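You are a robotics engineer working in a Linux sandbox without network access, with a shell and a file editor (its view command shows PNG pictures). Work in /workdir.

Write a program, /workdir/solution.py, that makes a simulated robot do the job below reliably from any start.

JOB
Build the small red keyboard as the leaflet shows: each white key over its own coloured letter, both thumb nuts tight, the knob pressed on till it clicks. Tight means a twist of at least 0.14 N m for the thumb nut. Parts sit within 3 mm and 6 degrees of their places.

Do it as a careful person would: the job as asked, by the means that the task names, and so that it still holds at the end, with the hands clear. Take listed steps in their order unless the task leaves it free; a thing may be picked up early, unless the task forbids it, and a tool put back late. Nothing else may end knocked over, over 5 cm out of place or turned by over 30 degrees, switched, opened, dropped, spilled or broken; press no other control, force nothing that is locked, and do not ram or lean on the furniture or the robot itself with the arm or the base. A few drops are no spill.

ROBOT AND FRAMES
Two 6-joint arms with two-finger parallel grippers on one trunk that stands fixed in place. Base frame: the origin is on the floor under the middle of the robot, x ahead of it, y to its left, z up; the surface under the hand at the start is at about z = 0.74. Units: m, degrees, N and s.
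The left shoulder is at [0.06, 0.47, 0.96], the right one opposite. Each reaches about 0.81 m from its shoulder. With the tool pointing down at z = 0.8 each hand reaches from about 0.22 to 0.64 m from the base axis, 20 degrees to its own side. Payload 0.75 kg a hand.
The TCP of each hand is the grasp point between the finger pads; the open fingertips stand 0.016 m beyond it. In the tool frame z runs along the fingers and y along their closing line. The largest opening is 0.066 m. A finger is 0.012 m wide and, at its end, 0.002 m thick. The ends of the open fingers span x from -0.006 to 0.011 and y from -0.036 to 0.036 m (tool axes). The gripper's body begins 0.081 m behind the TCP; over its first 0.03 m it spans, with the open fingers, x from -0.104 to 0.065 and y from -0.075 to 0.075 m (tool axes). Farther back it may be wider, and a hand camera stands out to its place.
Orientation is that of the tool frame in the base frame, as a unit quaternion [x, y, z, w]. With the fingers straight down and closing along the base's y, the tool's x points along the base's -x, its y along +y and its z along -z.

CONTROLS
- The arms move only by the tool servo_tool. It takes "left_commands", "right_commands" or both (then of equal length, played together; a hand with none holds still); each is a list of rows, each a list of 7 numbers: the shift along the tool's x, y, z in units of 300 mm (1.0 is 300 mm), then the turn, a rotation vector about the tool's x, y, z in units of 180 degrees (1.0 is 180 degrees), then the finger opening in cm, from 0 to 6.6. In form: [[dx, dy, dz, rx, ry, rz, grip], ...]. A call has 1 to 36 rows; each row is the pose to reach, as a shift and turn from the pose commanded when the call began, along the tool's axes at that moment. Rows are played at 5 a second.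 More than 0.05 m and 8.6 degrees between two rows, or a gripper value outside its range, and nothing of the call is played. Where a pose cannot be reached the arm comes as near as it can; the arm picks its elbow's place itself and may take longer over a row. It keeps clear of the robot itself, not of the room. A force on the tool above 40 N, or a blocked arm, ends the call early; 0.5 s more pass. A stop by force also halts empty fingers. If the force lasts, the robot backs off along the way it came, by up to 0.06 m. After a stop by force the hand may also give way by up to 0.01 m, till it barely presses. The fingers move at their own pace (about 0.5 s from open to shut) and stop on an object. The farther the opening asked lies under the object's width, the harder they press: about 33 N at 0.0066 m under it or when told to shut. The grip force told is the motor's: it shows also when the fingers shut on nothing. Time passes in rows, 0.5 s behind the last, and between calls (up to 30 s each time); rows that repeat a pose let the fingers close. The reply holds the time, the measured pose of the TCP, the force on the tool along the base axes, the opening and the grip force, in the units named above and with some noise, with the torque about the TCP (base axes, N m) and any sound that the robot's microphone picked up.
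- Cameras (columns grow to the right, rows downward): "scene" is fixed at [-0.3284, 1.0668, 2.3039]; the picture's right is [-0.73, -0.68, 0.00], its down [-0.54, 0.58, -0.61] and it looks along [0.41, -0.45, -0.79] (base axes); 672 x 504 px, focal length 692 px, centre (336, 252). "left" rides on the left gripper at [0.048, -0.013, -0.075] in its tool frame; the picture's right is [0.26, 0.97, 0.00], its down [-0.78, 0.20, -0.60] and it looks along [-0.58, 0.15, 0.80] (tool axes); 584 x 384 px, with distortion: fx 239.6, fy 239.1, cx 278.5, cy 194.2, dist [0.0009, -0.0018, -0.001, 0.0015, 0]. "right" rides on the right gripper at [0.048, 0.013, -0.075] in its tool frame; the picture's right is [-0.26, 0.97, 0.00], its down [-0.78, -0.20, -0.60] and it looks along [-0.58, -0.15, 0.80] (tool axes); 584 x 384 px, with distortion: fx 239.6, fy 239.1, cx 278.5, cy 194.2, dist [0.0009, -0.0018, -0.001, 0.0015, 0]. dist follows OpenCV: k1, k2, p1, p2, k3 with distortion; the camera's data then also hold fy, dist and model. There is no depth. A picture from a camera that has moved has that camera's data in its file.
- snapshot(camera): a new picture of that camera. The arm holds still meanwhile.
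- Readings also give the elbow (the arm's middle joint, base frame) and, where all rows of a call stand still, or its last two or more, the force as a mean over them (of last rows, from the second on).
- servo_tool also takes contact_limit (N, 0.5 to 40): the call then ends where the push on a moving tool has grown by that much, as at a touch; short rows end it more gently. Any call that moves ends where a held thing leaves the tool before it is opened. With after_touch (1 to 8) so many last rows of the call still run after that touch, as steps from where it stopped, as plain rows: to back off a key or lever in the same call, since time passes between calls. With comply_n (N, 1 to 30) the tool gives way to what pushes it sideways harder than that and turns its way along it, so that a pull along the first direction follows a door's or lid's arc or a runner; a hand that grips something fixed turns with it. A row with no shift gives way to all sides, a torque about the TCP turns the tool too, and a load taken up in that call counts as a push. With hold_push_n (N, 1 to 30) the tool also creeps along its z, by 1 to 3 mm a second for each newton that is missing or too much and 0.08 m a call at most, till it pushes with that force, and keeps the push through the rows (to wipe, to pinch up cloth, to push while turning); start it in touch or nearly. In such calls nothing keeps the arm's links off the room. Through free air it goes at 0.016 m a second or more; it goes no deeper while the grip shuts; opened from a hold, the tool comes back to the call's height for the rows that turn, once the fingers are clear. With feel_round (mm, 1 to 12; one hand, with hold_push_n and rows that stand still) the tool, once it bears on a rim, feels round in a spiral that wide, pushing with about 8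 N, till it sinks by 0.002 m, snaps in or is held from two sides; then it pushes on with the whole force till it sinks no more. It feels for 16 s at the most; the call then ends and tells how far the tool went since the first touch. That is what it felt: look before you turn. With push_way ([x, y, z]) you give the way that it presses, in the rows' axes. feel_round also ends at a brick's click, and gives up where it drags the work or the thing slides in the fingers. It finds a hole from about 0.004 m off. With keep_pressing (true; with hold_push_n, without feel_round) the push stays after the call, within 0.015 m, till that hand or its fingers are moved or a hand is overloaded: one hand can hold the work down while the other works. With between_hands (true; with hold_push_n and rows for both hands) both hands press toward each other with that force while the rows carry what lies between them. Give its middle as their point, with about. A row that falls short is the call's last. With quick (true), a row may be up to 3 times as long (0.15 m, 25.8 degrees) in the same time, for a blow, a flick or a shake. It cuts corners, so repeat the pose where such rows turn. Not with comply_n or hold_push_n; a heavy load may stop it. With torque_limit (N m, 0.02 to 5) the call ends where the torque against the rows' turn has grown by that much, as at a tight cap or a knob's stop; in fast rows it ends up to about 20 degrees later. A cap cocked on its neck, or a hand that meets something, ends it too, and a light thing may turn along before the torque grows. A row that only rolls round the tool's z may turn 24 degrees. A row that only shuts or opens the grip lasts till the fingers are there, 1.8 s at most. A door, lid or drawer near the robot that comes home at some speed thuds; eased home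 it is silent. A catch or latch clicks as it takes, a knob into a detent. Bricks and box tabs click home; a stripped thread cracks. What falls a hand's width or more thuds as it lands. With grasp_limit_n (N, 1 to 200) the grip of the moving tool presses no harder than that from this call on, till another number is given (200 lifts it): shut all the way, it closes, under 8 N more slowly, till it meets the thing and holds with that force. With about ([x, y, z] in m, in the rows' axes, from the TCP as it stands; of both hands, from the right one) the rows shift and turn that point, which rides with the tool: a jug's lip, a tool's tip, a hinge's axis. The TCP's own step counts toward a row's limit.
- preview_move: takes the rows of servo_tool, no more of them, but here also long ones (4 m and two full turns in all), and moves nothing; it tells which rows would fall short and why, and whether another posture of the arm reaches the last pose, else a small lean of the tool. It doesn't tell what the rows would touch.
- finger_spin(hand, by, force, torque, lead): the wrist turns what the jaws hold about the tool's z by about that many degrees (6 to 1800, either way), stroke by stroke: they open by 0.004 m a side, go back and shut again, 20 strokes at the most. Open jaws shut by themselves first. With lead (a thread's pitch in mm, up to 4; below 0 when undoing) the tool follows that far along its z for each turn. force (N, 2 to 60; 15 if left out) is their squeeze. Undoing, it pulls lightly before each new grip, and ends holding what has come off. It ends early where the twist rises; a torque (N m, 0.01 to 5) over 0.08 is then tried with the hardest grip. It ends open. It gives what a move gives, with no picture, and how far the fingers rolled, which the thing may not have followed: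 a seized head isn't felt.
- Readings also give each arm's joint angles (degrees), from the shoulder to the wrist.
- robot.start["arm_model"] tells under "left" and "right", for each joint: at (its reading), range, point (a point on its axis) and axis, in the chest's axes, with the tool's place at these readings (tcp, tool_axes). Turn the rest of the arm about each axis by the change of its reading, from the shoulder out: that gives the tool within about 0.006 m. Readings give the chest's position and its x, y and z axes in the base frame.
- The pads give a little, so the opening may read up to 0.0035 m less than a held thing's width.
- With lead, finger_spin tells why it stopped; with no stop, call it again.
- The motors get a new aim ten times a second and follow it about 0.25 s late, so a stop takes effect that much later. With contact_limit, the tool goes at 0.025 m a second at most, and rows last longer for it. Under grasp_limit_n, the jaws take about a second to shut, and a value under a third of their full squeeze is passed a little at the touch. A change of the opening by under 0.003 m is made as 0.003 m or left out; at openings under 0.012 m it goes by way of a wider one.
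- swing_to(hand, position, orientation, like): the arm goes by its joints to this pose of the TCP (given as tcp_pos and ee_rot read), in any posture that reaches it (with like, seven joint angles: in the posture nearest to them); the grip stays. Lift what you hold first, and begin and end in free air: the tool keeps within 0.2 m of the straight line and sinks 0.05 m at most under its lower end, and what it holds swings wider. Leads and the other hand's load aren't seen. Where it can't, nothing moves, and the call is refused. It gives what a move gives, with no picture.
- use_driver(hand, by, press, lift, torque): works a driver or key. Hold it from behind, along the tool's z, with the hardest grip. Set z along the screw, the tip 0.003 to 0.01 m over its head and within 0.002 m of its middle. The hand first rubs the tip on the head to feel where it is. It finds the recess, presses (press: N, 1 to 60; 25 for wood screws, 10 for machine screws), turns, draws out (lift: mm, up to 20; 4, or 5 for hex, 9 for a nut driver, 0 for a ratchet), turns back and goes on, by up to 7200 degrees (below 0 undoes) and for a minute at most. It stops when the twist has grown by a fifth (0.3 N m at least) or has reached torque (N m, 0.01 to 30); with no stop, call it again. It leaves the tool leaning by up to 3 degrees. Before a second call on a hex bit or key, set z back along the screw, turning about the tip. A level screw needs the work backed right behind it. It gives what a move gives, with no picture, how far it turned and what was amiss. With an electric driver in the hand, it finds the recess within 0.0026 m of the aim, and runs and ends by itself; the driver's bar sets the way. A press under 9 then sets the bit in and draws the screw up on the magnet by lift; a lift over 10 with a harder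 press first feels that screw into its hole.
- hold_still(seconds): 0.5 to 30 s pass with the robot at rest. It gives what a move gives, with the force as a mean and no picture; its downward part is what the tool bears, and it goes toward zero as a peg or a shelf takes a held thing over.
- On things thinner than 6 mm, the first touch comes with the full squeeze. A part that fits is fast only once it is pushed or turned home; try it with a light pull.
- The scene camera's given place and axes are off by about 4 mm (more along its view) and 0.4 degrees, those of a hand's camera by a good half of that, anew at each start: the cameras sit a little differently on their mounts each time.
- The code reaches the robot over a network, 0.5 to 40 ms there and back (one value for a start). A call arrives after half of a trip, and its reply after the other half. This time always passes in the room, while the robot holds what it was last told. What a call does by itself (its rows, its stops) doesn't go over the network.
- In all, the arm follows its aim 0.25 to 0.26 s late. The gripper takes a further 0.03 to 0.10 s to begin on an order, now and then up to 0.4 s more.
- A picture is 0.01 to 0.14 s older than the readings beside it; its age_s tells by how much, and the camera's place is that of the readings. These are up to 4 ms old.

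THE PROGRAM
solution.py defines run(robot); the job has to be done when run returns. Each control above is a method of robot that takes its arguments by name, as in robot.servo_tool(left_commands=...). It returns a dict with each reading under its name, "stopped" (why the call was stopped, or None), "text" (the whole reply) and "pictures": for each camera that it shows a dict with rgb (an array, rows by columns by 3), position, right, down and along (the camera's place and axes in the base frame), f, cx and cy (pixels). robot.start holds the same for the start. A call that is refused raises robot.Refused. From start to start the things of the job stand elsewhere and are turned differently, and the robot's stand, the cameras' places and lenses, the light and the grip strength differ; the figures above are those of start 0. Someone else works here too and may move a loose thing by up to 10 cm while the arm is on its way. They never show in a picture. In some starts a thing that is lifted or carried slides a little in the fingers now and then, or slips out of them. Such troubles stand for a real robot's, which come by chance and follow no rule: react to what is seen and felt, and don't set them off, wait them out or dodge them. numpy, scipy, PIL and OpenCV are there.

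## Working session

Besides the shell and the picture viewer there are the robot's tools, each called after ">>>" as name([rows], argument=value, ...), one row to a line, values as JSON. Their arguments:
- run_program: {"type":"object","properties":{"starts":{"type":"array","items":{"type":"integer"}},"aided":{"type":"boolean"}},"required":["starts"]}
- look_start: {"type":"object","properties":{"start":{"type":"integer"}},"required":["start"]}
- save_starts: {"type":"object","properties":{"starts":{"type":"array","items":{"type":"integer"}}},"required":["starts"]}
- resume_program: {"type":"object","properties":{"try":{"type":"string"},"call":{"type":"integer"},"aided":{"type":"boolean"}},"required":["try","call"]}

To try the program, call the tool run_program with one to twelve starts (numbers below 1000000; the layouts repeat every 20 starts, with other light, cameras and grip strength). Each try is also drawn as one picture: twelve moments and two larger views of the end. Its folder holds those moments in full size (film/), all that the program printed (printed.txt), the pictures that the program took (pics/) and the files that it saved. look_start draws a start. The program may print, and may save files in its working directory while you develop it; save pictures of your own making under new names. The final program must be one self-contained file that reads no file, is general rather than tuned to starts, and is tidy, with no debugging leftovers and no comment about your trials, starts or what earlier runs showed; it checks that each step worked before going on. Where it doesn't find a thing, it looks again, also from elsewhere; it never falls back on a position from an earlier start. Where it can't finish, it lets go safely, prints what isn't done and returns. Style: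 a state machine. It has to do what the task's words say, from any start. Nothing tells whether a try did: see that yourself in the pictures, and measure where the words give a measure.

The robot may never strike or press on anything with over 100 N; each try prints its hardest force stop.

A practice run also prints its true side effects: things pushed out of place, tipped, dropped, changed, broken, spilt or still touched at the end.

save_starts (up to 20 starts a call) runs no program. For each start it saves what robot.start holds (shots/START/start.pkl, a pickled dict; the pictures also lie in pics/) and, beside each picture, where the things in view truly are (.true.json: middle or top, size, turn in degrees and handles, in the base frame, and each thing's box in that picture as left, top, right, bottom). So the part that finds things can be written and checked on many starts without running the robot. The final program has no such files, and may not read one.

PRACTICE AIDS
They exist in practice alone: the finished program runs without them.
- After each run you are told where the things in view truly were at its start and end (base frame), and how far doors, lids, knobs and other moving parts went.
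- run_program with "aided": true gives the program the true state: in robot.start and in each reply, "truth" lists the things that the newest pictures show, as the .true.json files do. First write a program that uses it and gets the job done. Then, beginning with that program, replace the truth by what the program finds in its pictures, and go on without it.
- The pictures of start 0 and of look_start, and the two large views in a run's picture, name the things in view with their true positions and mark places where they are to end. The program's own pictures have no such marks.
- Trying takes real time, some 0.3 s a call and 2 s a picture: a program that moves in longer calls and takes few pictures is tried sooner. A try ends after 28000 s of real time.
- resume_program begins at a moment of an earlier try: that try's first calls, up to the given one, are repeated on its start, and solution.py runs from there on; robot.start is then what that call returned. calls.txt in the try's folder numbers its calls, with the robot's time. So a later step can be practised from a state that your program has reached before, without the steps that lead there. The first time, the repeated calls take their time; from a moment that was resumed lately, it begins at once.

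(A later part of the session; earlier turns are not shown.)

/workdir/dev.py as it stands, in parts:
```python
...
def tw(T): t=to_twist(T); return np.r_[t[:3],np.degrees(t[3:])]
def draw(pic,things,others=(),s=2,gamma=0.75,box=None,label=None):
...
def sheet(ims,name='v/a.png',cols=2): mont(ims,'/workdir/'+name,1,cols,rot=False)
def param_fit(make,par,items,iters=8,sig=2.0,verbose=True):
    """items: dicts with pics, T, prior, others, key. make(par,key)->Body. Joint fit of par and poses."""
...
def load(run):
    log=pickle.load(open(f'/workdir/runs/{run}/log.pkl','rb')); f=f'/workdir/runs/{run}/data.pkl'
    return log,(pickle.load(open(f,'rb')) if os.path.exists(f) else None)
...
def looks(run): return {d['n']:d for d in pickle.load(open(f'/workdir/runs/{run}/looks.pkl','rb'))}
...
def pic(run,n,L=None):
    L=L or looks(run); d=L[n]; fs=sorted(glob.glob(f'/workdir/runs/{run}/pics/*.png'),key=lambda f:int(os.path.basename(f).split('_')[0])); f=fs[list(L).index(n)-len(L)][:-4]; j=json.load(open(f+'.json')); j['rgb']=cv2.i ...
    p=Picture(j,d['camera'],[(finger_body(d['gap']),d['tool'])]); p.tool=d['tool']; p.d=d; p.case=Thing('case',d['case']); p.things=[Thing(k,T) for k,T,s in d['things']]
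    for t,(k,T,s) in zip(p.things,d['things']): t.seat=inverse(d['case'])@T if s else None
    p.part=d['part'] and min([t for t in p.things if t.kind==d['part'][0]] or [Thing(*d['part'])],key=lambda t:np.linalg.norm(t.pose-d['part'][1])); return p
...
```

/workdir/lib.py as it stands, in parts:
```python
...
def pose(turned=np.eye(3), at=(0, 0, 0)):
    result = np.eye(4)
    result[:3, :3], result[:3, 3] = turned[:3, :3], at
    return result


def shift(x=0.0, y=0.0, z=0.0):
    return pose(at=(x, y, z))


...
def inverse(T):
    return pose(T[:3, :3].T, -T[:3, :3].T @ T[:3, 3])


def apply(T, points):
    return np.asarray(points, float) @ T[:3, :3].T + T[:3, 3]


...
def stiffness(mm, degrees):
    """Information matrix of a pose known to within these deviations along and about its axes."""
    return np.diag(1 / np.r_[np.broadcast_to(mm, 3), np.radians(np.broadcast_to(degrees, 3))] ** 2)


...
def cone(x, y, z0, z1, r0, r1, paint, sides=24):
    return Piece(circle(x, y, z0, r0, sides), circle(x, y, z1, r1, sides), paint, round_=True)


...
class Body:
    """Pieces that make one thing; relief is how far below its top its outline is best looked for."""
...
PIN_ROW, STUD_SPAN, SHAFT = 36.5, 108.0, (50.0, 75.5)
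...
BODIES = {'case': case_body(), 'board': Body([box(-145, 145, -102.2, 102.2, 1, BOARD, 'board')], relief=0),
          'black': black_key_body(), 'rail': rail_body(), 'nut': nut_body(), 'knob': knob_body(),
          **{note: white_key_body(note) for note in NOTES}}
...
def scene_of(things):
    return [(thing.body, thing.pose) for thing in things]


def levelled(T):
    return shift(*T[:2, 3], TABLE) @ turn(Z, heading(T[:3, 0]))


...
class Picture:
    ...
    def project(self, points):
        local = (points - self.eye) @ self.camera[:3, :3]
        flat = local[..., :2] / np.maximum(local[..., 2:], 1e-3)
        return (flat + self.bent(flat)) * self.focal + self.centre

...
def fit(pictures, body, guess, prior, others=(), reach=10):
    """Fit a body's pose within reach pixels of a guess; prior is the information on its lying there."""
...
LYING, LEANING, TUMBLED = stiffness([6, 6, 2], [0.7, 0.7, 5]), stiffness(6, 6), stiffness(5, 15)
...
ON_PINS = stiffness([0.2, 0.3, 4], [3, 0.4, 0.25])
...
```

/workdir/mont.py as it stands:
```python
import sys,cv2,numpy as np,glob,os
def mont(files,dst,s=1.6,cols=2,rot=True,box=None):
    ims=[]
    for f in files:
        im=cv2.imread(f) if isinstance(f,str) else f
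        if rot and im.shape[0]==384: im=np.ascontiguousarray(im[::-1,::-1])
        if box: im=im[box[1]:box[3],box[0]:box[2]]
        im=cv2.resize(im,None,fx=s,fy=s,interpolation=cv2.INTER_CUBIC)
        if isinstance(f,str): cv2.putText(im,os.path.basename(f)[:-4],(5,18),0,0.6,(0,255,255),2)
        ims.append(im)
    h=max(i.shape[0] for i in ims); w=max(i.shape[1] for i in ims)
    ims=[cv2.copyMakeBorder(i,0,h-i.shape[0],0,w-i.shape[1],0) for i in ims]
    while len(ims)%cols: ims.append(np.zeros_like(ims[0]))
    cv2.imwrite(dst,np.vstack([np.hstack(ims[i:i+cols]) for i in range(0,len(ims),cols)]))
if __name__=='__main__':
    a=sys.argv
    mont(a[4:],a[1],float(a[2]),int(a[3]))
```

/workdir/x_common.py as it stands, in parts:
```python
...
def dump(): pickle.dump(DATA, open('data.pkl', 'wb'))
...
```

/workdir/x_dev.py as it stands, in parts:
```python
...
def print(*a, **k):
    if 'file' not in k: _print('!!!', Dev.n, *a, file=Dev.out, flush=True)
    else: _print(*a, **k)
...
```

```bash
cd /workdir; for r in runs/03[012]_*; do awk -v r=${r: -3} '/ PRESS/{p=1; printf "\n%s: ", r; next} /^[0-9]+ [A-Z]/{p=0} p&&/off seat/{sub(/.*off seat /,""); printf "%s ", $0} p&&/snap/{printf "SNAP "} p&&/!!!/{printf "FAIL"}' $r/dev.txt; done; echo; sed -n '/CHOOSE knob/,$p' runs/032_start178/dev.txt | cut -c1-170 | sed -n '17,70p'
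```

```text
120: SNAP 
122: [15.5  2. ] FAIL
122: SNAP 
124: SNAP 
127: SNAP 
128: SNAP 
131: SNAP 
140: [0.3 6.6] SNAP [ 2.  -3.9] 
142: [1.1 6. ] SNAP [ 1.7 -3.4] 
143: [2.1 7.4] [4.  6.6] [4.  6.6] [4.7 6.3] FAIL
143: [0.8 6.9] SNAP [ 1.8 -4. ] 
144: [1.8 6.6] [ 0.9 -2.2] SNAP [ 1.5 -3.8] 
147: [1.1 6.4] SNAP [ 1.  -3.2] 
152: [0.4 7.2] SNAP [ 1.1 -2.6] 
154: [0.3 6.8] SNAP [ 2.2 -3.6] 
163: [1.6 6.8] SNAP [ 2.  -3.8] 
165: [2.6 7.4] [7.6 7. ] [7.6 7. ] [8.7 6.8] FAIL
165: [1.7 7.5] [2.4 5.3] [5.7 2.8] [2.7 7. ] [2.7 7. ] FAIL
165: [1.4 9.5] [1.5 8.7] [0.8 1. ] SNAP [0.9 0.4] 
168: [0.7 5.6] SNAP [ 1.6 -3.7] 
169: [0.7 6.2] SNAP [ 1.8 -4.1] 
171: [1.2 6.6] SNAP [ 1.5 -3.9] 
172: [0.2 5.6] SNAP [ 1.5 -3.7] 
174: [0.3 5.7] SNAP [ 1.6 -3.9] 
175: [0.7 6.6] SNAP [ 1.4 -3.7] 
176: [1.  6.7] SNAP [ 1.3 -3.8] 
178: [0.7 9.1] [2.8 5.6] [4.9 3.9] [2.1 6.5] [2.1 6.5] FAIL
178: [0.8 7.6] [ 1.4 -2.2] SNAP [ 1.9 -4.2] 
179: [1.2 6.8] SNAP [ 1.3 -3.5] 
    [1068] seen 0.67/80 [-2.5  4.  -1.5 -0.6 -0.5 49.9]
    plan knob [402.7  22.6 754.3] tilt 1 left cost 0.0 tips [0. 0. 7.] pitch 0 open 34 
1068 PICK
    [1073] hover 0.62/58 [ 0.4  0.5  0.2 -0.1  0.4 -0. ]
    settle 2 calls 0.47
    gap 19.2 at [ 0.1  0.   0.  -0.   0.1  0. ]
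1078 ALIGN
    [1084] see_load 0.75/41 [-0.1 -0.2 -1.6 -3.9  0.1  0. ]
    held True [ 1.6 -0.1 -1.6  0.1 -3.9  0. ]
    [1084] follow_case 0.72/747 [-0.6  0.9  1.5  0.   0.   0. ]
    settle 3 calls 0.49
1087 PRESS
    off seat [0.7 9.1]
    off seat [2.8 5.6]
    off seat [4.9 3.9]
    [1093] see_load 0.73/42 [-0.1 -3.   2.6 -5.2 -0.4 -0.1]
    held True [ 0.7 -0.4  1.  -0.4 -9.2 -0.1]
    off seat [2.1 6.5]
    off seat [2.1 6.5]
!!! 1093 press: the knob has not clicked
1093 RECOVER
1094 ALIGN
    [1099] see_load 0.68/42 [ 0.  -0.2 -0.  -1.3 -0.2 -0.1]
    held True [  1.   -0.4   1.   -0.6 -10.4  -0.1]
!!! 1099 align: the part does not sit in the fingers as it should
1099 RECOVER
1100 ALIGN
    [1104] see_load 0.69/41 [-0.1 -0.1 -0.6 -3.9  1.4  0.2]
    held True [  2.5   0.1   0.6   0.9 -14.4  -0.1]
!!! 1104 align: the part does not sit in the fingers as it should
1104 RECOVER
1105 ALIGN
    [1109] see_load 0.63/40 [ 0.  -0.   0.  -0.6  1.1  0.2]
    held True [  2.7   0.6   0.6   2.  -15.   -0. ]
!!! 1109 align: the part does not sit in the fingers as it should
1109 RECOVER
1110 SET_DOWN
    [1115] see_load 0.67/40 [-0.4 -0.3  0.2 -0.1  1.   0.2]
    held True [  2.4   0.6   0.8   3.  -15.1   0.1]
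1120 CHOOSE knob
    plan knob [402.3  22.  754.5] tilt 1 left cost 0.0 tips [0. 0. 7.] pitch 0 open 34 
1120 INSPECT
    [1125] seen 0.73/38 [-1.3 -3.2 -0.3 -0.6 -0.1  0. ]
    plan knob [403.4  25.3 754.1] tilt 0 left cost 0.0 tips [0. 0. 7.] pitch 0 open 34 
1125 PICK
    [1129] hover 0.72/57 [-0.5  0.2  0.3 -0.1  0.4 -0. ]
    settle 4 calls 0.13
    gap 19.4 at [ 0.2  0.4  0.2  0.1  0.1 -0.3]
1136 ALIGN
    [1141] see_load 0.77/41 [-0.1 -0.8 -1.8 -3.1 -0.2 -0. ]
    held True [ 0.7 -0.2 -1.6 -0.2 -3.1 -0. ]
    [1141] follow_case 0.71/647 [ 0.   0.1  1.4 -0.   0.1 -0. ]
    settle 6 calls 0.07
1147 PRESS
```

```bash
cd /workdir; for r in runs/03[012]_*; do sed -n '/CHOOSE knob/,$p' $r/dev.txt | awk -v r=${r: -3} '/ PICK/{g=""} /gap .* at/{g=$0; sub(/.*at /,"",g)} / ALIGN/{p=1; printf "\n%s: %s ", r, g; g=""; next} /^[0-9]+ [A-Z]/&&!/PRESS/{p=0} p&&/see_load/{s=$3} p&&/held/{sub(/.*held True /,""); printf "%s %s ", s, $0} p&&/snap/{printf "SNAP "} p&&/!!!/{printf "FAIL"}'; done | tr -s ' '; echo; cat /tmp/bash_jobs.1000/ceb0b79e147a/stdout; ps aux | grep t_b | head -3
```

```text
120: [ 1. -1.2 1.5 0.1 0.3 0.1] 0.67/43 [ 3.6 -0. -0.9 -0.4 -3.2 0. ] SNAP 0.78/40 [ 4.8 -0.2 -1.7 0.8 -4.7 0. ] 
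122: [ 0.6 -1. -0.2 0.1 0.2 0.4] 0.76/41 [ 3.1 0. -2.1 0.2 -3. -0.1] 0.72/35 [ 4.2 0.9 -1.6 3.6 -5.9 0.1] FAIL
122: 0.66/38 [ 3. 0.8 -0.9 2.9 -3.9 0.1] SNAP 0.76/37 [ 3.6 0.5 -1.7 2.5 -3.8 0.1] 
124: [-0.2 -1.7 0.6 0.1 -0.2 0.4] 0.74/47 [-1. -0.6 0.3 -1.5 1.3 -0. ] SNAP 0.76/47 [-1.2 -0.5 0.3 -0.8 3. -0. ] 
127: [-1. -0.5 -0.7 0. -0.2 0. ] 0.73/41 [ 0.1 0.5 -1.8 0.5 -2.2 -0. ] SNAP 0.77/40 [ 0.9 0.4 -2.1 1.2 -3.6 -0.1] 
128: [-0.3 -0.1 0.1 -0. -0. 0.2] 0.73/42 [ 1.7 -0.2 -1.6 -0.2 -2.9 -0. ] SNAP 0.79/40 [ 2.6 -0.3 -2. 0.2 -4.7 -0.1] 
131: [-0.9 -0.2 1.7 0.1 -0.2 0.3] 0.74/46 [-0.8 -0.4 1.8 -1.2 2.3 0. ] SNAP 0.73/48 [-1.1 -0.4 2. -0.9 3.3 0.1] 
140: [-0. -0.7 -0.8 0. -0. 0.1] 0.74/44 [ 1.8 -0.2 -3.5 -0.6 -3.1 -0. ] SNAP 0.77/43 [ 2.4 -0.3 -3.5 0.3 -4. 0. ] 
142: [-0.4 0.1 -0.2 0.1 -0.1 0.1] 0.76/44 [ 1.5 -0. -2.2 -0. -3.3 -0.1] SNAP 0.77/44 [ 2.6 -0.2 -2.6 0.2 -5.4 0. ] 
143: [ 0.5 -0.6 1. 0.1 0. -0. ] 0.73/43 [ 3.2 -0.5 -1.1 -0.7 -3.5 0. ] 0.74/42 [ 3.5 -0.6 -1.3 -0.5 -3.8 0.1] FAIL
143: 0.72/42 [ 3.6 -0.6 -1.2 -0.7 -4.2 0.1] SNAP 0.77/41 [ 4.2 -0.7 -1.3 -0.5 -5.6 0.2] 
144: [ 0.1 -0. 0.3 0.2 0.2 -0.1] 0.77/42 [ 2.3 -0.4 -1.9 0.4 -3.4 -0. ] SNAP 0.80/42 [ 3.2 -0.6 -2. 0.4 -6.1 -0. ] 
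147: [ 0.5 -1.2 1.5 0.1 0.1 -0.1] 0.74/43 [ 2.9 -0.2 -0.6 -0.4 -4.4 -0. ] SNAP 0.76/42 [ 3.3 -0.3 -0.4 -1.2 -6.6 -0. ] 
152: [-2.1 -0.4 -0.8 0.1 -0.2 0.3] 0.75/46 [-0.7 0.2 -2.5 0.2 -1.4 -0. ] SNAP 0.79/42 [ 0.5 0. -3.4 0.7 -3.2 -0.1] 
154: [ 0.7 -2. 1.4 0.5 0.1 0.4] 0.73/39 [ 4.4 0. -0.3 0.9 -3.3 0.1] SNAP 0.77/38 [ 5.2 -0. 0.2 0.8 -6.2 0.1] 
163: [ 1.1 -0.7 0.1 0.1 0.3 0. ] 0.74/45 [ 2. -0.4 -1.8 -0.8 -4.2 0. ] SNAP 0.78/43 [ 2.6 -0.5 -1.9 -0.1 -5.6 -0.1] 
165: [-0.1 0.1 -0.4 -0.1 0.2 -0. ] 0.72/45 [ 1.1 0.2 -1.8 -0. -2.7 -0.1] 0.73/45 [ 1.3 0.3 -2.1 0.5 -2.6 -0.1] FAIL
165: 0.70/45 [ 1.2 0.3 -1.9 0.5 -3. -0.2] 0.70/45 [-0.7 1. 2.2 2.3 -6.8 -0.3] FAIL
165: 0.68/48 [-2.4 1.5 3.8 3.8 -3.7 -0.3] SNAP 0.75/48 [-3.4 1.2 4.2 2.4 2. -0.1] 
168: [ 0.1 -1. -0.5 0.2 -0.1 -0.1] 0.72/44 [ 1.6 -0. -2.8 0.1 -3.6 -0.1] SNAP 0.76/44 [ 2.3 -0.1 -3. 0.5 -5.7 -0.1] 
169: [ 0.5 -0.2 -0.5 0.2 0.1 0.2] 0.78/43 [ 0.8 0.3 -2.5 0.9 -2.3 -0. ] SNAP 0.79/41 [ 1.9 0.3 -3.1 1.6 -4.5 -0.1] 
171: [-0.5 -0.8 -0.1 0.2 -0. -0. ] 0.76/44 [ 0.9 -0.1 -2.5 -0.1 -3.4 -0.1] SNAP 0.78/42 [ 1.9 -0.2 -2.9 0.5 -5.9 -0.1] 
172: [-1. -0.3 1.5 0. -0.3 0. ] 0.75/43 [ 1.9 -0.2 -0.7 -0.3 -3.8 -0.2] SNAP 0.79/43 [ 2.5 -0.4 -0.3 -0.7 -6.1 -0.3] 
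174: [ 2.9 0.1 3.1 0.2 0.8 -0.2] 0.72/40 [ 4.8 -0.2 0.5 -0. -3.1 0. ] SNAP 0.77/40 [ 5.1 -0.2 0.3 0.6 -3.5 0.1] 
175: [ 0.7 -0. -0.5 0.1 0.3 0.3] 0.77/40 [ 1.9 0.1 -2.5 0.6 -2.6 -0. ] SNAP 0.80/38 [ 2.6 -0. -3.1 1.3 -3.5 -0.1] 
176: [-2.4 1.1 -0.8 -0.2 -0.5 0. ] 0.77/49 [-0.8 -0.1 -2.9 0. -3. -0. ] SNAP 0.77/47 [ 0.1 -0.2 -3.4 0.3 -5.2 -0. ] 
178: [ 0.1 0. 0. -0. 0.1 0. ] 0.75/41 [ 1.6 -0.1 -1.6 0.1 -3.9 0. ] 0.73/42 [ 0.7 -0.4 1. -0.4 -9.2 -0.1] FAIL
178: 0.68/42 [ 1. -0.4 1. -0.6 -10.4 -0.1] FAIL
178: 0.69/41 [ 2.5 0.1 0.6 0.9 -14.4 -0.1] FAIL
178: 0.63/40 [ 2.7 0.6 0.6 2. -15. -0. ] FAIL
178: [ 0.2 0.4 0.2 0.1 0.1 -0.3] 0.77/41 [ 0.7 -0.2 -1.6 -0.2 -3.1 -0. ] SNAP 0.78/41 [ 1.6 -0.4 -1.8 0. -5.5 -0.1] 
179: [-1.4 -0.7 -0.8 0.2 -0.3 0.5] 0.75/47 [ 0.7 -0.4 -2.8 0.1 -3.7 -0.1] SNAP 0.79/44 [ 1.8 -0.6 -3.5 0.5 -5.7 -0.1] 
root        46  0.0  0.0      0     0 ?        I<   02:48   0:00 [kworker/R-blkcg_punt_bio]
```

```bash
cd /workdir; export OMP_NUM_THREADS=1 OPENBLAS_NUM_THREADS=1; cat > t_a.py <<'E'
from dev import *
ims=[]
for run in ['032_start171','032_start169','030_start131']:
    L=looks(run); n=[n for n in L if L[n]['state']=='align' and L[n]['part'][0]=='knob'][0]; p=pic(run,n,L)
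    T=L[n]['part'][1]; c=p.project(apply(T,(0,0,10))); c=p.size-c; box=(c[0]-50,c[1]-50,c[0]+50,c[1]+50)
    f=fit([p],BODIES['knob'],T,stiffness(3,4),[],20)
    ims+=[draw(p,[],s=5,box=box,gamma=1.3),draw(p,[(BODIES['knob'],T)],s=5,box=box,gamma=1.3),draw(p,[(BODIES['knob'],f.pose)],s=5,box=box,gamma=1.3)]
sheet(ims,cols=3)
E
python t_a.py
```

```text
(no output)
```

View /workdir/v/a.png

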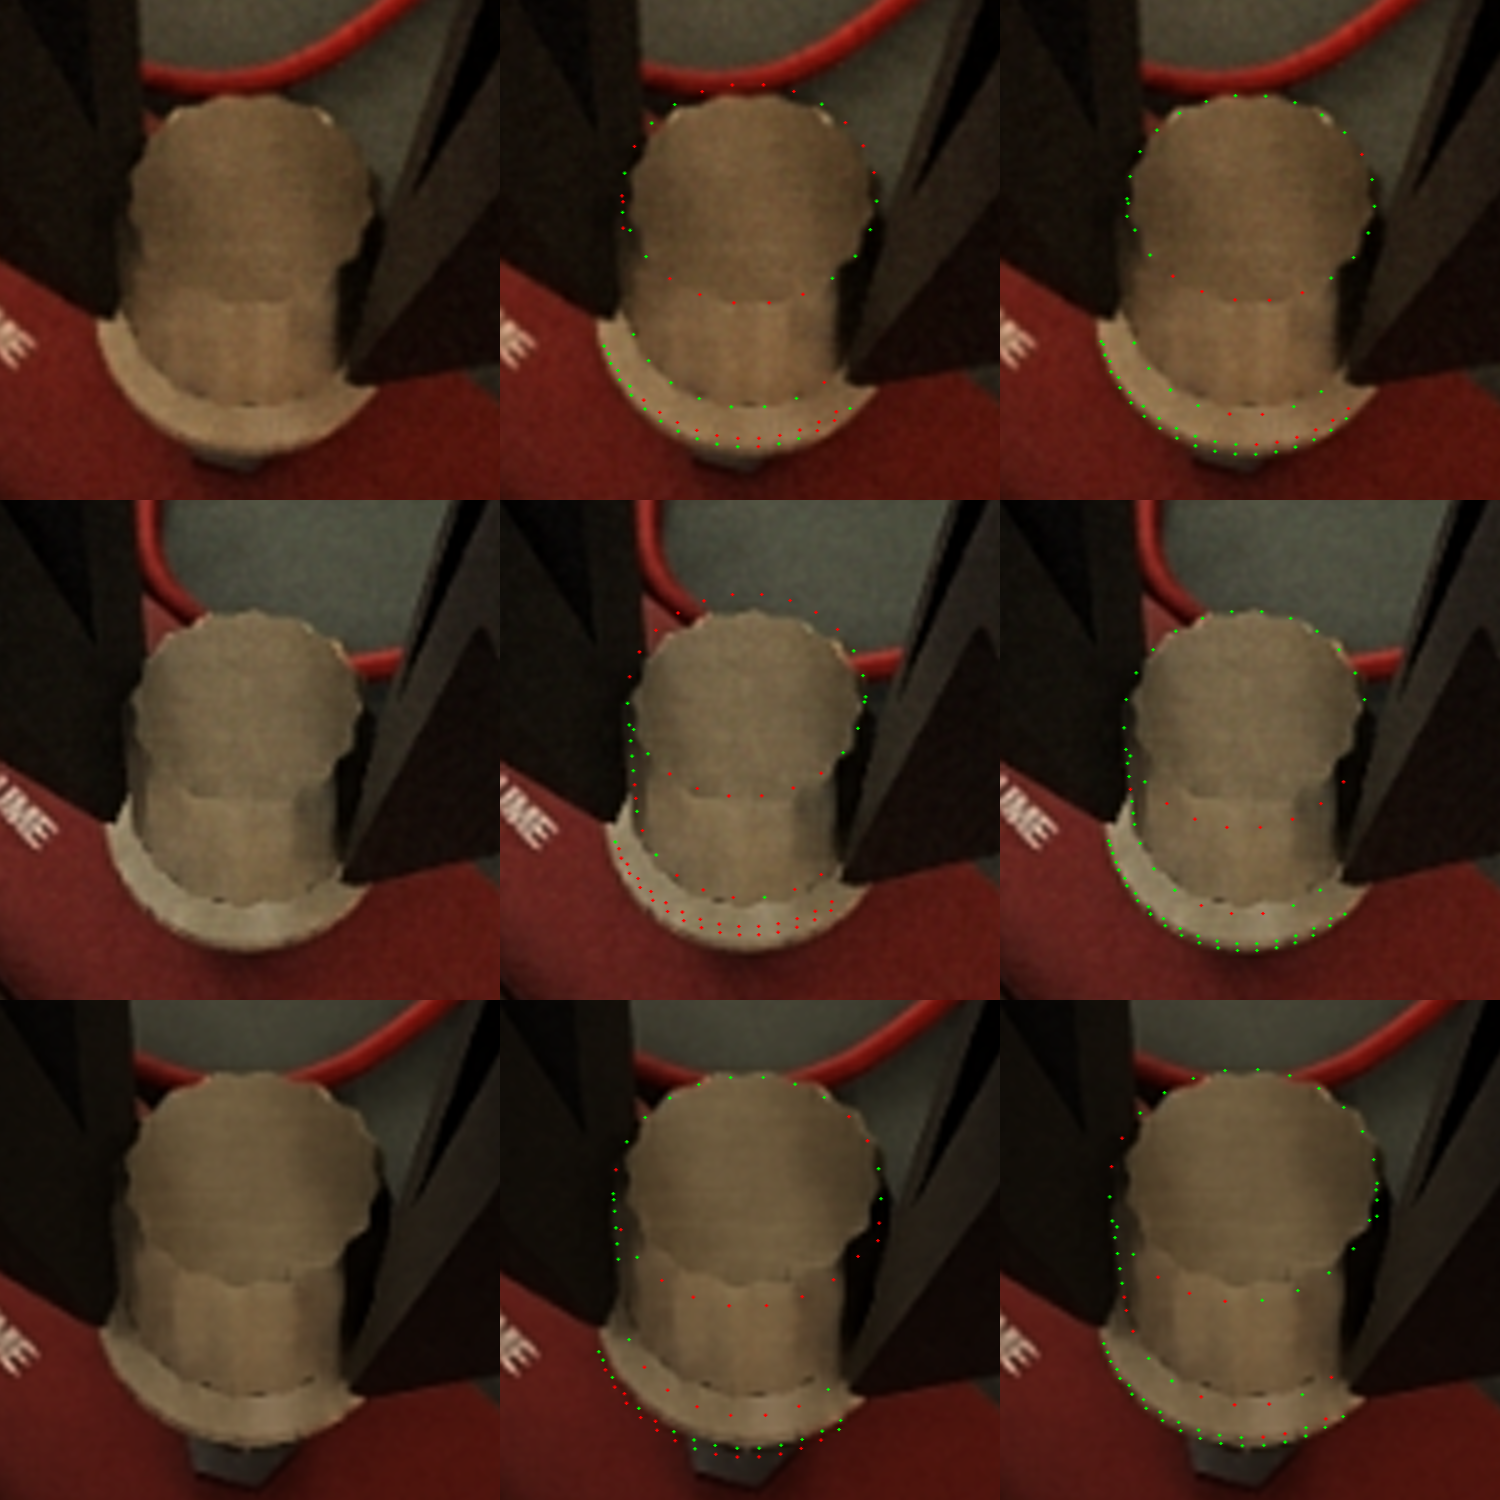

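```bash
cd /workdir; export OMP_NUM_THREADS=1 OPENBLAS_NUM_THREADS=1; cat > t_a.py <<'E'
from dev import *
items=[]
for run in sorted(os.path.basename(d) for d in glob.glob('runs/03[012]_*')):
    L=looks(run); ns=[n for n in L if L[n]['part'] and L[n]['part'][0]=='knob' and L[n]['side']=='left']
    al=[n for n in ns if L[n]['state']=='align']
    if not al: continue
    p=pic(run,al[0],L); items.append(dict(pics=[p],T=L[al[0]]['part'][1],prior=stiffness([1,1,0.8],[0.5,0.5,0.01]),others=[],key=0,tag='held'))
    hv=[n for n in ns if n<al[0]][-2:]; P=[pic(run,n,L) for n in hv]; T=L[hv[-1]]['part'][1]; T=shift(*T[:2,3],746 if T[2,3]>743 else 740)
    items.append(dict(pics=P,T=T,prior=stiffness([3,3,0.7],[0.2,0.2,0.01]),others=[],key=0,tag='table'))
    ck=[n for n in ns if L[n]['state']=='check']
    if ck:
        p=pic(run,ck[-1],L); f=fit([p],BODIES['case'],levelled(p.case.pose),stiffness([2,2,1],[0.05,0.05,0.7]),scene_of(p.things),8)
        items.append(dict(pics=[p],T=f.pose@shift(*SHAFT,39.5),prior=stiffness([.3,.3,2],[0.2,0.2,0.01]),others=[],key=0,tag='seat'))
def make(q,key): return Body([cone(0,0,q['z0'],q['h'],q['r0'],q['r1'],'ivory'),cone(0,0,q['zs'],q['z0'],q['R'],q['r0'],'ivory'),cone(0,0,0,q['zs'],q['R'],q['R'],'ivory')])
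def make2(q,key): return Body([cone(0,0,q['z0'],q['h'],q['r0'],q['r1'],'ivory'),cone(0,0,0,q['z0'],q['R'],q['R2'],'ivory')])
def report(items):
    for tag in ('held','table','seat'):
        d=np.array([tw(inverse(it['anchor'])@it['T']) for it in items if it['tag']==tag]); print(tag,len(d),np.median(d,0),d.std(0),'score %.2f'%np.mean([it['score'] for it in items if it['tag']==tag]))
import copy
for mk,par in ((make,dict(z0=3.5,h=19.6,r0=10.2,r1=9.3,zs=1.6,R=12.9)),(make2,dict(z0=3.5,h=19.6,r0=10.2,r1=9.3,R=12.9,R2=12))):
    its=[dict(it) for it in items]; par=param_fit(mk,par,its,iters=10,sig=1.0,verbose=False); print({k:round(v,2) for k,v in par.items()}); report(its)
pickle.dump(items,open('v/knob.pkl','wb'))
E
python t_a.py;  cat /tmp/bash_jobs.1000/ceb0b79e147a/stdout
```

```text
{'z0': np.float64(0.24), 'h': np.float64(18.81), 'r0': np.float64(12.99), 'r1': np.float64(9.28), 'zs': np.float64(0.19), 'R': np.float64(12.97)}
held 24 [ 0.32 -0.05  0.5  -0.28 -0.08  0.  ] [0.18 0.69 0.24 0.09 0.17 0.  ] score 0.82
table 24 [ 0.01 -0.04  1.44 -0.07  0.04  0.  ] [0.15 0.11 0.76 0.03 0.05 0.  ] score 0.84
seat 24 [-0.12  0.11  0.61  0.01 -0.02 -0.  ] [0.13 0.13 0.17 0.01 0.01 0.  ] score 0.85
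{'z0': np.float64(1.88), 'h': np.float64(19.81), 'r0': np.float64(10.11), 'r1': np.float64(9.33), 'R': np.float64(12.11), 'R2': np.float64(13.06)}
held 24 [ 0.35 -0.26 -0.22 -0.25  0.04 -0.  ] [0.24 0.68 0.32 0.11 0.2  0.  ] score 0.72
table 24 [-0.05  0.    0.23 -0.05  0.05  0.  ] [0.15 0.11 0.66 0.02 0.04 0.  ] score 0.80
seat 24 [-0.11 -0.07 -0.36  0.03 -0.01 -0.  ] [0.12 0.08 0.16 0.01 0.02 0.  ] score 0.80
```

```bash
cd /workdir; export OMP_NUM_THREADS=1 OPENBLAS_NUM_THREADS=1; cat > t_a.py <<'E'
from dev import *
items=pickle.load(open('v/knob.pkl','rb'))
def m1(q,key): return Body([cone(0,0,3.0,q['h'],q['r0'],q['r1'],'ivory'),cone(0,0,q['zs'],3.4,q['R'],9.5,'ivory')])
def m2(q,key): return Body([cone(0,0,q['z0'],q['h'],10.2,q['r1'],'ivory'),cone(0,0,0,q['zs'],12.0,q['R'],'ivory')])
def evaluate(body):
    for tag,pr in (('held',stiffness([3,3,3],[4,4,1])),('table',LYING),('seat',ON_PINS)):
        F=[(it,fit(it['pics'],body,it['T'],pr,[],16)) for it in items if it['tag']==tag]
        d=np.array([tw(inverse(it['T'])@f.pose) for it,f in F]); print('  ',tag,np.median(d,0),d.std(0),'score %.2f ext %.0f'%(np.mean([f.score for _,f in F]),np.mean([f.extent for _,f in F])))
print('old'); evaluate(BODIES['knob'])
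for mk,par in ((m1,dict(h=19.6,r0=10.2,r1=9.3,zs=1.0,R=13)),(m2,dict(z0=2.2,h=19.8,r1=9.3,R=13,zs=1.8))):
    its=[dict(it) for it in items]; par=param_fit(mk,par,its,iters=8,sig=0.3,verbose=False); print({k:round(float(v),2) for k,v in par.items()}); evaluate(mk(par,0))
E
python t_a.py;  cat /tmp/bash_jobs.1000/ceb0b79e147a/stdout
```

```text
old
   held [-0.06  0.45 -2.04 -3.09 -0.03 -0.01] [0.22 0.77 0.89 1.91 0.8  0.03] score 0.75 ext 44
   table [-0.04 -0.03  0.24 -0.34  0.09  0.01] [0.15 0.11 0.8  0.14 0.19 0.63] score 0.81 ext 109
   seat [-0.07  0.04  0.27  1.71 -0.02 -0.  ] [0.08 0.06 0.24 0.37 0.06 0.  ] score 0.80 ext 52
{'h': 18.99, 'r0': 10.61, 'r1': 9.37, 'zs': 0.69, 'R': 13.04}
   held [ 0.34  0.06 -0.71 -3.35 -1.13 -0.  ] [0.18 0.68 0.55 1.26 0.58 0.04] score 0.77 ext 37
   table [-0.04 -0.03  1.05 -0.3   0.18  0.09] [0.16 0.11 0.78 0.14 0.19 0.6 ] score 0.80 ext 85
   seat [-0.07 -0.03  0.72  1.03 -0.04 -0.  ] [0.08 0.05 0.21 0.22 0.05 0.  ] score 0.81 ext 42
{'z0': 3.14, 'h': 19.73, 'r1': 9.3, 'R': 13.03, 'zs': 1.48}
   held [ 0.39 -0.15 -1.05 -3.2  -1.04 -0.02] [0.19 0.72 0.6  1.53 0.54 0.04] score 0.76 ext 39
   table [-0.09  0.    0.49 -0.28  0.16  0.18] [0.15 0.11 0.8  0.14 0.2  0.58] score 0.80 ext 81
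   seat [-0.06 -0.07  0.13  1.31 -0.03 -0.  ] [0.07 0.05 0.22 0.23 0.05 0.  ] score 0.80 ext 42
201 true first [0.21 0.46 0.53 0.57 0.68] again [0.5  0.52 0.55 0.59 0.69]
599 false first [0.12 0.19 0.24 0.32 0.43 0.51] again [0.15 0.26 0.32 0.4  0.47 0.62]
time 0.46674630969762804 4.388013374640861
029_start100 [285.57 419.04 755.55   0.51 210.91  86.04   0.62 214.2   86.01]
029_start105 [443.47 429.98 761.55   0.65   8.77   1.63   0.66   8.77   1.63]
029_start105 [451.47 347.98 761.55   0.65   8.6    0.81   0.68   8.8    0.78]
029_start105 [439.47 511.98 761.55   0.74  10.71   0.9    0.74  10.71   0.9 ]
029_start105 [ 489.09 -229.97  761.55    0.72    9.14    1.08    0.72    9.14    1.08]
029_start105 [499.09 -77.97 761.55   0.69   7.92   0.33   0.69   7.9    0.35]
029_start105 [ 657.09 -285.97  755.55    0.25  173.3   163.42    0.4   187.73   16.43]
029_start105 [ 323.09 -203.97  755.55    0.26  166.41  108.95    0.36  164.73  108.91]
029_start108 [365.55  50.59 755.55   0.2  115.69 174.91   0.37 108.1    4.95]
029_start112 [638.45 433.24 755.55   0.31 216.17 168.55   0.34 229.15 172.06]
029_start112 [620.6  -30.61 755.55   0.16 161.36   5.87   0.46 164.39   9.17]
029_start115 [ 616.45 -206.83  755.55    0.23  152.17  175.11    0.33  162.77  174.34]
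029_start117 [ 560.13 -129.28  755.55    0.41  269.8    14.39    0.38  268.32   13.95]
029_start117 [400.13  84.72 761.55   0.49   0.3    0.83   0.6    0.69   0.39]
030_start123 [398.18 552.75 761.55   0.76  11.52   1.43   0.76  11.52   1.43]
030_start123 [370.18 632.75 761.55   0.75  12.7    1.15   0.75  12.7    1.15]
030_start123 [394.18 470.75 761.55   0.63  10.19   0.49   0.64  10.18   0.4 ]
030_start123 [588.06 -81.25 755.55   0.15 170.93  15.65   0.37 185.65  18.49]
030_start127 [631.94 434.09 755.55   0.33 245.16   2.66   0.34 244.68   2.62]
030_start127 [631.94 386.09 755.55   0.33 263.09   2.99   0.34 259.14   2.89]
030_start127 [ 613.3  -141.74  755.55    0.21  133.48   17.4     0.37  156.23  162.83]
030_start131 [445.89 562.49 761.55   0.76   9.12   1.07   0.76   9.12   1.07]
030_start131 [417.89 642.49 761.55   0.63   9.81   0.39   0.74   9.97   0.42]
030_start131 [403.89 478.49 761.55   0.59   8.6    0.61   0.61   9.91   0.63]
030_start131 [ 633.84 -223.13  755.55    0.22  205.97  170.13    0.36  222.73   11.92]
031_start143 [398.69 552.98 761.55   0.77  11.63   1.34   0.77  11.63   1.34]
031_start143 [372.69 632.98 761.55   0.77  13.67   1.2    0.77  13.67   1.2 ]
031_start143 [394.69 470.98 761.55   0.72   9.58   1.33   0.72   9.58   1.33]
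031_start147 [606.87  -7.58 755.55   0.12 157.73  36.77   0.4  165.45 143.51]
031_start147 [420.87  40.42 761.55   0.55   2.18   0.41   0.55   2.17   0.4 ]
031_start147 [ 614.87 -141.58  755.55    0.21  135.98   17.26    0.37  155.2   162.82]
031_start147 [208.87 -23.58 755.55   0.14 226.78  68.4    0.33 214.32  75.91]
031_start147 [612.87 -69.58 755.55   0.15 127.47  24.41   0.34 149.65 155.78]
031_start154 [412.72 698.07 761.55   0.73   7.78   0.29   0.73   7.78   0.29]
031_start154 [414.72 616.07 761.55   0.66   7.04   0.23   0.66   7.05   0.23]
031_start154 [624.72 442.07 755.55   0.28 227.76  11.18   0.38 248.64   3.32]
031_start154 [ 634.44 -155.89  755.55    0.27  175.34   34.92    0.48  178.66  145.59]
031_start154 [398.44  44.11 761.55   0.5    5.06   0.46   0.5    5.03   0.42]
032_start163 [399.8  552.72 761.55   0.75  11.69   1.53   0.75  11.69   1.53]
032_start163 [371.8  632.72 761.55   0.79  13.6    1.25   0.79  13.6    1.25]
032_start163 [393.8  470.72 761.55   0.64   9.98   0.79   0.68   9.57   1.42]
032_start166 [627.11 428.58 755.55   0.19 231.2   14.23   0.34 250.54   4.52]
032_start166 [488.86  41.3  761.55   0.21  12.96   0.55   0.52   2.12   0.02]
032_start169 [ 680.12 -146.31  755.55    0.39  235.71  170.47    0.42  232.23  170.47]
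032_start172 [637.89 435.88 755.55   0.32 215.24 168.88   0.36 232.09 174.25]
032_start178 [463.73 587.56 761.55   0.72   7.03   0.66   0.72   7.05   0.68]
032_start178 [689.73 341.56 755.55   0.3  241.1    2.28   0.35 264.46   1.18]
029_start101 [625.4  433.19 755.55   0.17 228.26   8.26   0.33 248.5    0.12]
029_start106 [403.2  569.4  761.55   0.54   3.34   0.43   0.55   3.34   0.56]
029_start106 [488.35  44.05 761.55   0.52   2.19   0.23   0.52   2.14   0.2 ]
029_start109 [474.53 642.45 761.55   0.55   3.59   0.44   0.55   3.59   0.44]
029_start109 [ 679.59 -146.89  755.55    0.46  232.64  169.      0.46  231.77  169.14]
029_start113 [490.74 622.14 761.55   0.7    7.02   0.34   0.72   6.66   0.04]
029_start113 [490.74 458.14 761.55   0.71   7.14   0.96   0.71   7.15   1.  ]
029_start113 [405.34   4.14 761.55   0.64   7.06   0.59   0.64   7.07   0.59]
029_start116 [280.7  418.34 755.55   0.46 210.99  88.35   0.46 211.09  88.36]
029_start116 [436.44  89.58 761.55   0.31  93.63 161.53   0.37  79.17 166.77]
029_start119 [642.96 435.48 755.55   0.34 243.64   3.95   0.36 254.69   3.06]
029_start119 [414.96 491.48 761.55   0.54   0.59   0.38   0.55   0.61   0.44]
029_start119 [406.96 513.48 761.55   0.28  28.23   1.98   0.55  31.54   0.17]
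029_start119 [ 621.52 -170.16  755.55    0.41  158.31  158.07    0.41  158.    158.06]
030_start122 [280.8  369.52 755.55   0.43 204.13  81.98   0.49 206.31  81.68]
030_start122 [ 470.94 -144.51  761.55    0.74    7.48    0.65    0.74    7.48    0.65]
030_start122 [654.94 -76.51 755.55   0.24 192.08  13.82   0.33 199.34  17.71]
030_start122 [ 660.94 -210.51  755.55    0.25  189.83  177.76    0.4   209.63    0.73]
030_start124 [658.55 -64.08 755.55   0.24 168.56  15.03   0.4  171.09  18.25]
030_start124 [ 668.55 -198.08  755.55    0.24  195.56    4.77    0.47  211.72  175.66]
030_start128 [432.77 -34.46 761.55   0.54   4.03   0.41   0.55   4.05   0.46]
030_start134 [412.91 698.34 761.55   0.73   7.79   0.39   0.73   7.79   0.39]
030_start134 [412.91 616.34 761.55   0.69   7.03   0.16   0.69   7.08   0.26]
030_start134 [617.26 -17.63 755.55   0.15 164.06 134.44   0.4  158.78  47.95]
030_start134 [ 633.26 -155.63  755.55    0.25  175.24   34.72    0.38  180.77  145.31]
030_start134 [401.26  44.37 761.55   0.46   5.32   0.45   0.6    5.44   0.84]
031_start142 [280.65 373.11 755.55   0.51 206.54  82.39   0.52 207.71  82.07]
031_start142 [ 470.49 -144.95  761.55    0.74    7.81    0.76    0.74    7.81    0.76]
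031_start142 [ 660.49 -210.95  755.55    0.22  196.15    1.72    0.38  210.71  179.05]
031_start144 [ 686.66 -200.77  755.55    0.44  208.36  175.27    0.44  208.89  176.02]
031_start158 [686.35 341.5  755.55   0.33 241.09   1.85   0.36 257.46   1.06]
032_start165 [450.43 347.25 761.55   0.6    8.16   0.95   0.61   8.23   0.76]
032_start165 [444.43 429.25 761.55   0.58   8.72   0.82   0.64   8.88   1.52]
032_start165 [440.43 511.25 761.55   0.73  10.01   0.83   0.73  10.01   0.83]
032_start165 [680.43 295.25 755.55   0.32 247.     5.44   0.33 251.58   3.14]
032_start165 [430.43 369.25 761.55   0.18  39.24   4.88   0.6    8.13   0.97]
032_start165 [ 489.4  -230.69  761.55    0.7     8.97    0.92    0.74    9.01    0.92]
032_start165 [ 657.4  -286.69  755.55    0.18  172.42  163.14    0.38  186.78   16.95]
032_start165 [499.4  -78.69 761.55   0.68   7.25   0.15   0.73   7.44   0.27]
032_start171 [447.75 562.82 761.55   0.73   8.78   0.91   0.73   8.78   0.91]
032_start171 [419.75 642.82 761.55   0.65   9.32   0.09   0.75   9.89   0.23]
032_start171 [405.75 478.82 761.55   0.6    8.46   0.79   0.66   8.5    0.52]
032_start171 [403.75 500.82 761.55   0.24  18.59   1.87   0.6    8.44   0.79]
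032_start171 [ 634.67 -222.83  755.55    0.19  220.21    9.07    0.36  222.15   12.1 ]
032_start171 [488.67  57.17 761.55   0.54   6.08   1.24   0.54   6.06   1.17]
032_start174 [412.97 698.37 761.55   0.72   8.13   0.31   0.72   8.21   0.29]
032_start174 [414.97 616.37 761.55   0.69   7.25   0.19   0.69   7.26   0.18]
032_start174 [618.56 -19.58 755.55   0.12 165.41 133.12   0.37 171.4  130.28]
032_start174 [478.56 -93.58 761.55   0.64   7.13   0.7    0.7    7.35   0.74]
032_start174 [ 632.56 -155.58  755.55    0.43  175.96   34.43    0.43  175.83   34.77]
032_start176 [281.21 415.55 755.55   0.43 208.93  88.14   0.46 211.64  88.17]
032_start179 [642.75 435.8  755.55   0.3  240.59   2.76   0.37 252.37   2.09]
032_start179 [412.75 491.8  761.55   0.53   0.49   0.06   0.53   0.52   0.02]
032_start179 [595.88 -35.85 755.55   0.15 177.24  10.14   0.36 186.83   6.87]
032_start179 [ 621.88 -169.85  755.55    0.31  154.53  158.16    0.4   157.88  158.12]
```

```bash
cd /workdir; export OMP_NUM_THREADS=1 OPENBLAS_NUM_THREADS=1; cat > t_a.py <<'E'
from dev import *
items=pickle.load(open('v/knob.pkl','rb'))
def evaluate(body):
    for tag,pr in (('held',stiffness([.7,3,3],[1.2,1.2,1])),('held',stiffness([.7,3,3],[.7,.7,1])),('table',LYING),('seat',ON_PINS)):
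        F=[(it,fit(it['pics'],body,it['T'],pr,[],16)) for it in items if it['tag']==tag]
        d=np.array([tw(inverse(it['T'])@f.pose) for it,f in F]); print('  ',tag,np.median(d,0),d.std(0),'score %.2f ext %.0f'%(np.mean([f.score for _,f in F]),np.mean([f.extent for _,f in F])))
print('old'); evaluate(BODIES['knob'])
print('a'); evaluate(Body([cone(0,0,2.6,19.8,10.2,9.3,'ivory'),cone(0,0,0,1.6,12.0,13.0,'ivory')]))
print('b'); evaluate(Body([cone(0,0,1.8,19.8,10.1,9.3,'ivory'),cone(0,0,0,1.8,12.0,13.0,'ivory')]))
E
python t_a.py
```

```text
old
   held [ 0.03  0.31 -1.14 -0.73  0.2  -0.02] [0.19 0.76 0.59 0.75 0.63 0.05] score 0.73 ext 44
   held [ 0.04  0.31 -1.05 -0.32  0.17 -0.  ] [0.2  0.75 0.51 0.29 0.33 0.06] score 0.73 ext 45
   table [-0.04 -0.03  0.24 -0.34  0.09  0.01] [0.15 0.11 0.8  0.14 0.19 0.63] score 0.81 ext 109
   seat [-0.07  0.04  0.27  1.71 -0.02 -0.  ] [0.08 0.06 0.24 0.37 0.06 0.  ] score 0.80 ext 52
a
   held [ 0.27 -0.09 -0.67 -1.13 -0.26  0.  ] [0.15 0.73 0.39 0.31 0.27 0.04] score 0.75 ext 39
   held [ 0.25 -0.14 -0.5  -0.44 -0.1  -0.  ] [0.16 0.73 0.41 0.14 0.16 0.05] score 0.74 ext 38
   table [-0.09  0.01  0.44 -0.27  0.19  0.17] [0.15 0.11 0.81 0.14 0.2  0.58] score 0.80 ext 81
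   seat [-0.06 -0.08  0.09  1.39 -0.03 -0.  ] [0.07 0.05 0.22 0.24 0.05 0.  ] score 0.80 ext 42
b
   held [ 0.33 -0.26 -0.37 -1.08 -0.23 -0.03] [0.18 0.74 0.41 0.43 0.3  0.05] score 0.73 ext 39
   held [ 0.34 -0.27 -0.21 -0.41 -0.07 -0.02] [0.18 0.75 0.41 0.15 0.17 0.05] score 0.72 ext 38
   table [-0.1   0.03  0.39 -0.24  0.25  0.21] [0.15 0.12 0.81 0.12 0.21 0.56] score 0.81 ext 81
   seat [-0.06 -0.08  0.06  1.37 -0.02 -0.  ] [0.08 0.05 0.2  0.23 0.05 0.  ] score 0.79 ext 42
```

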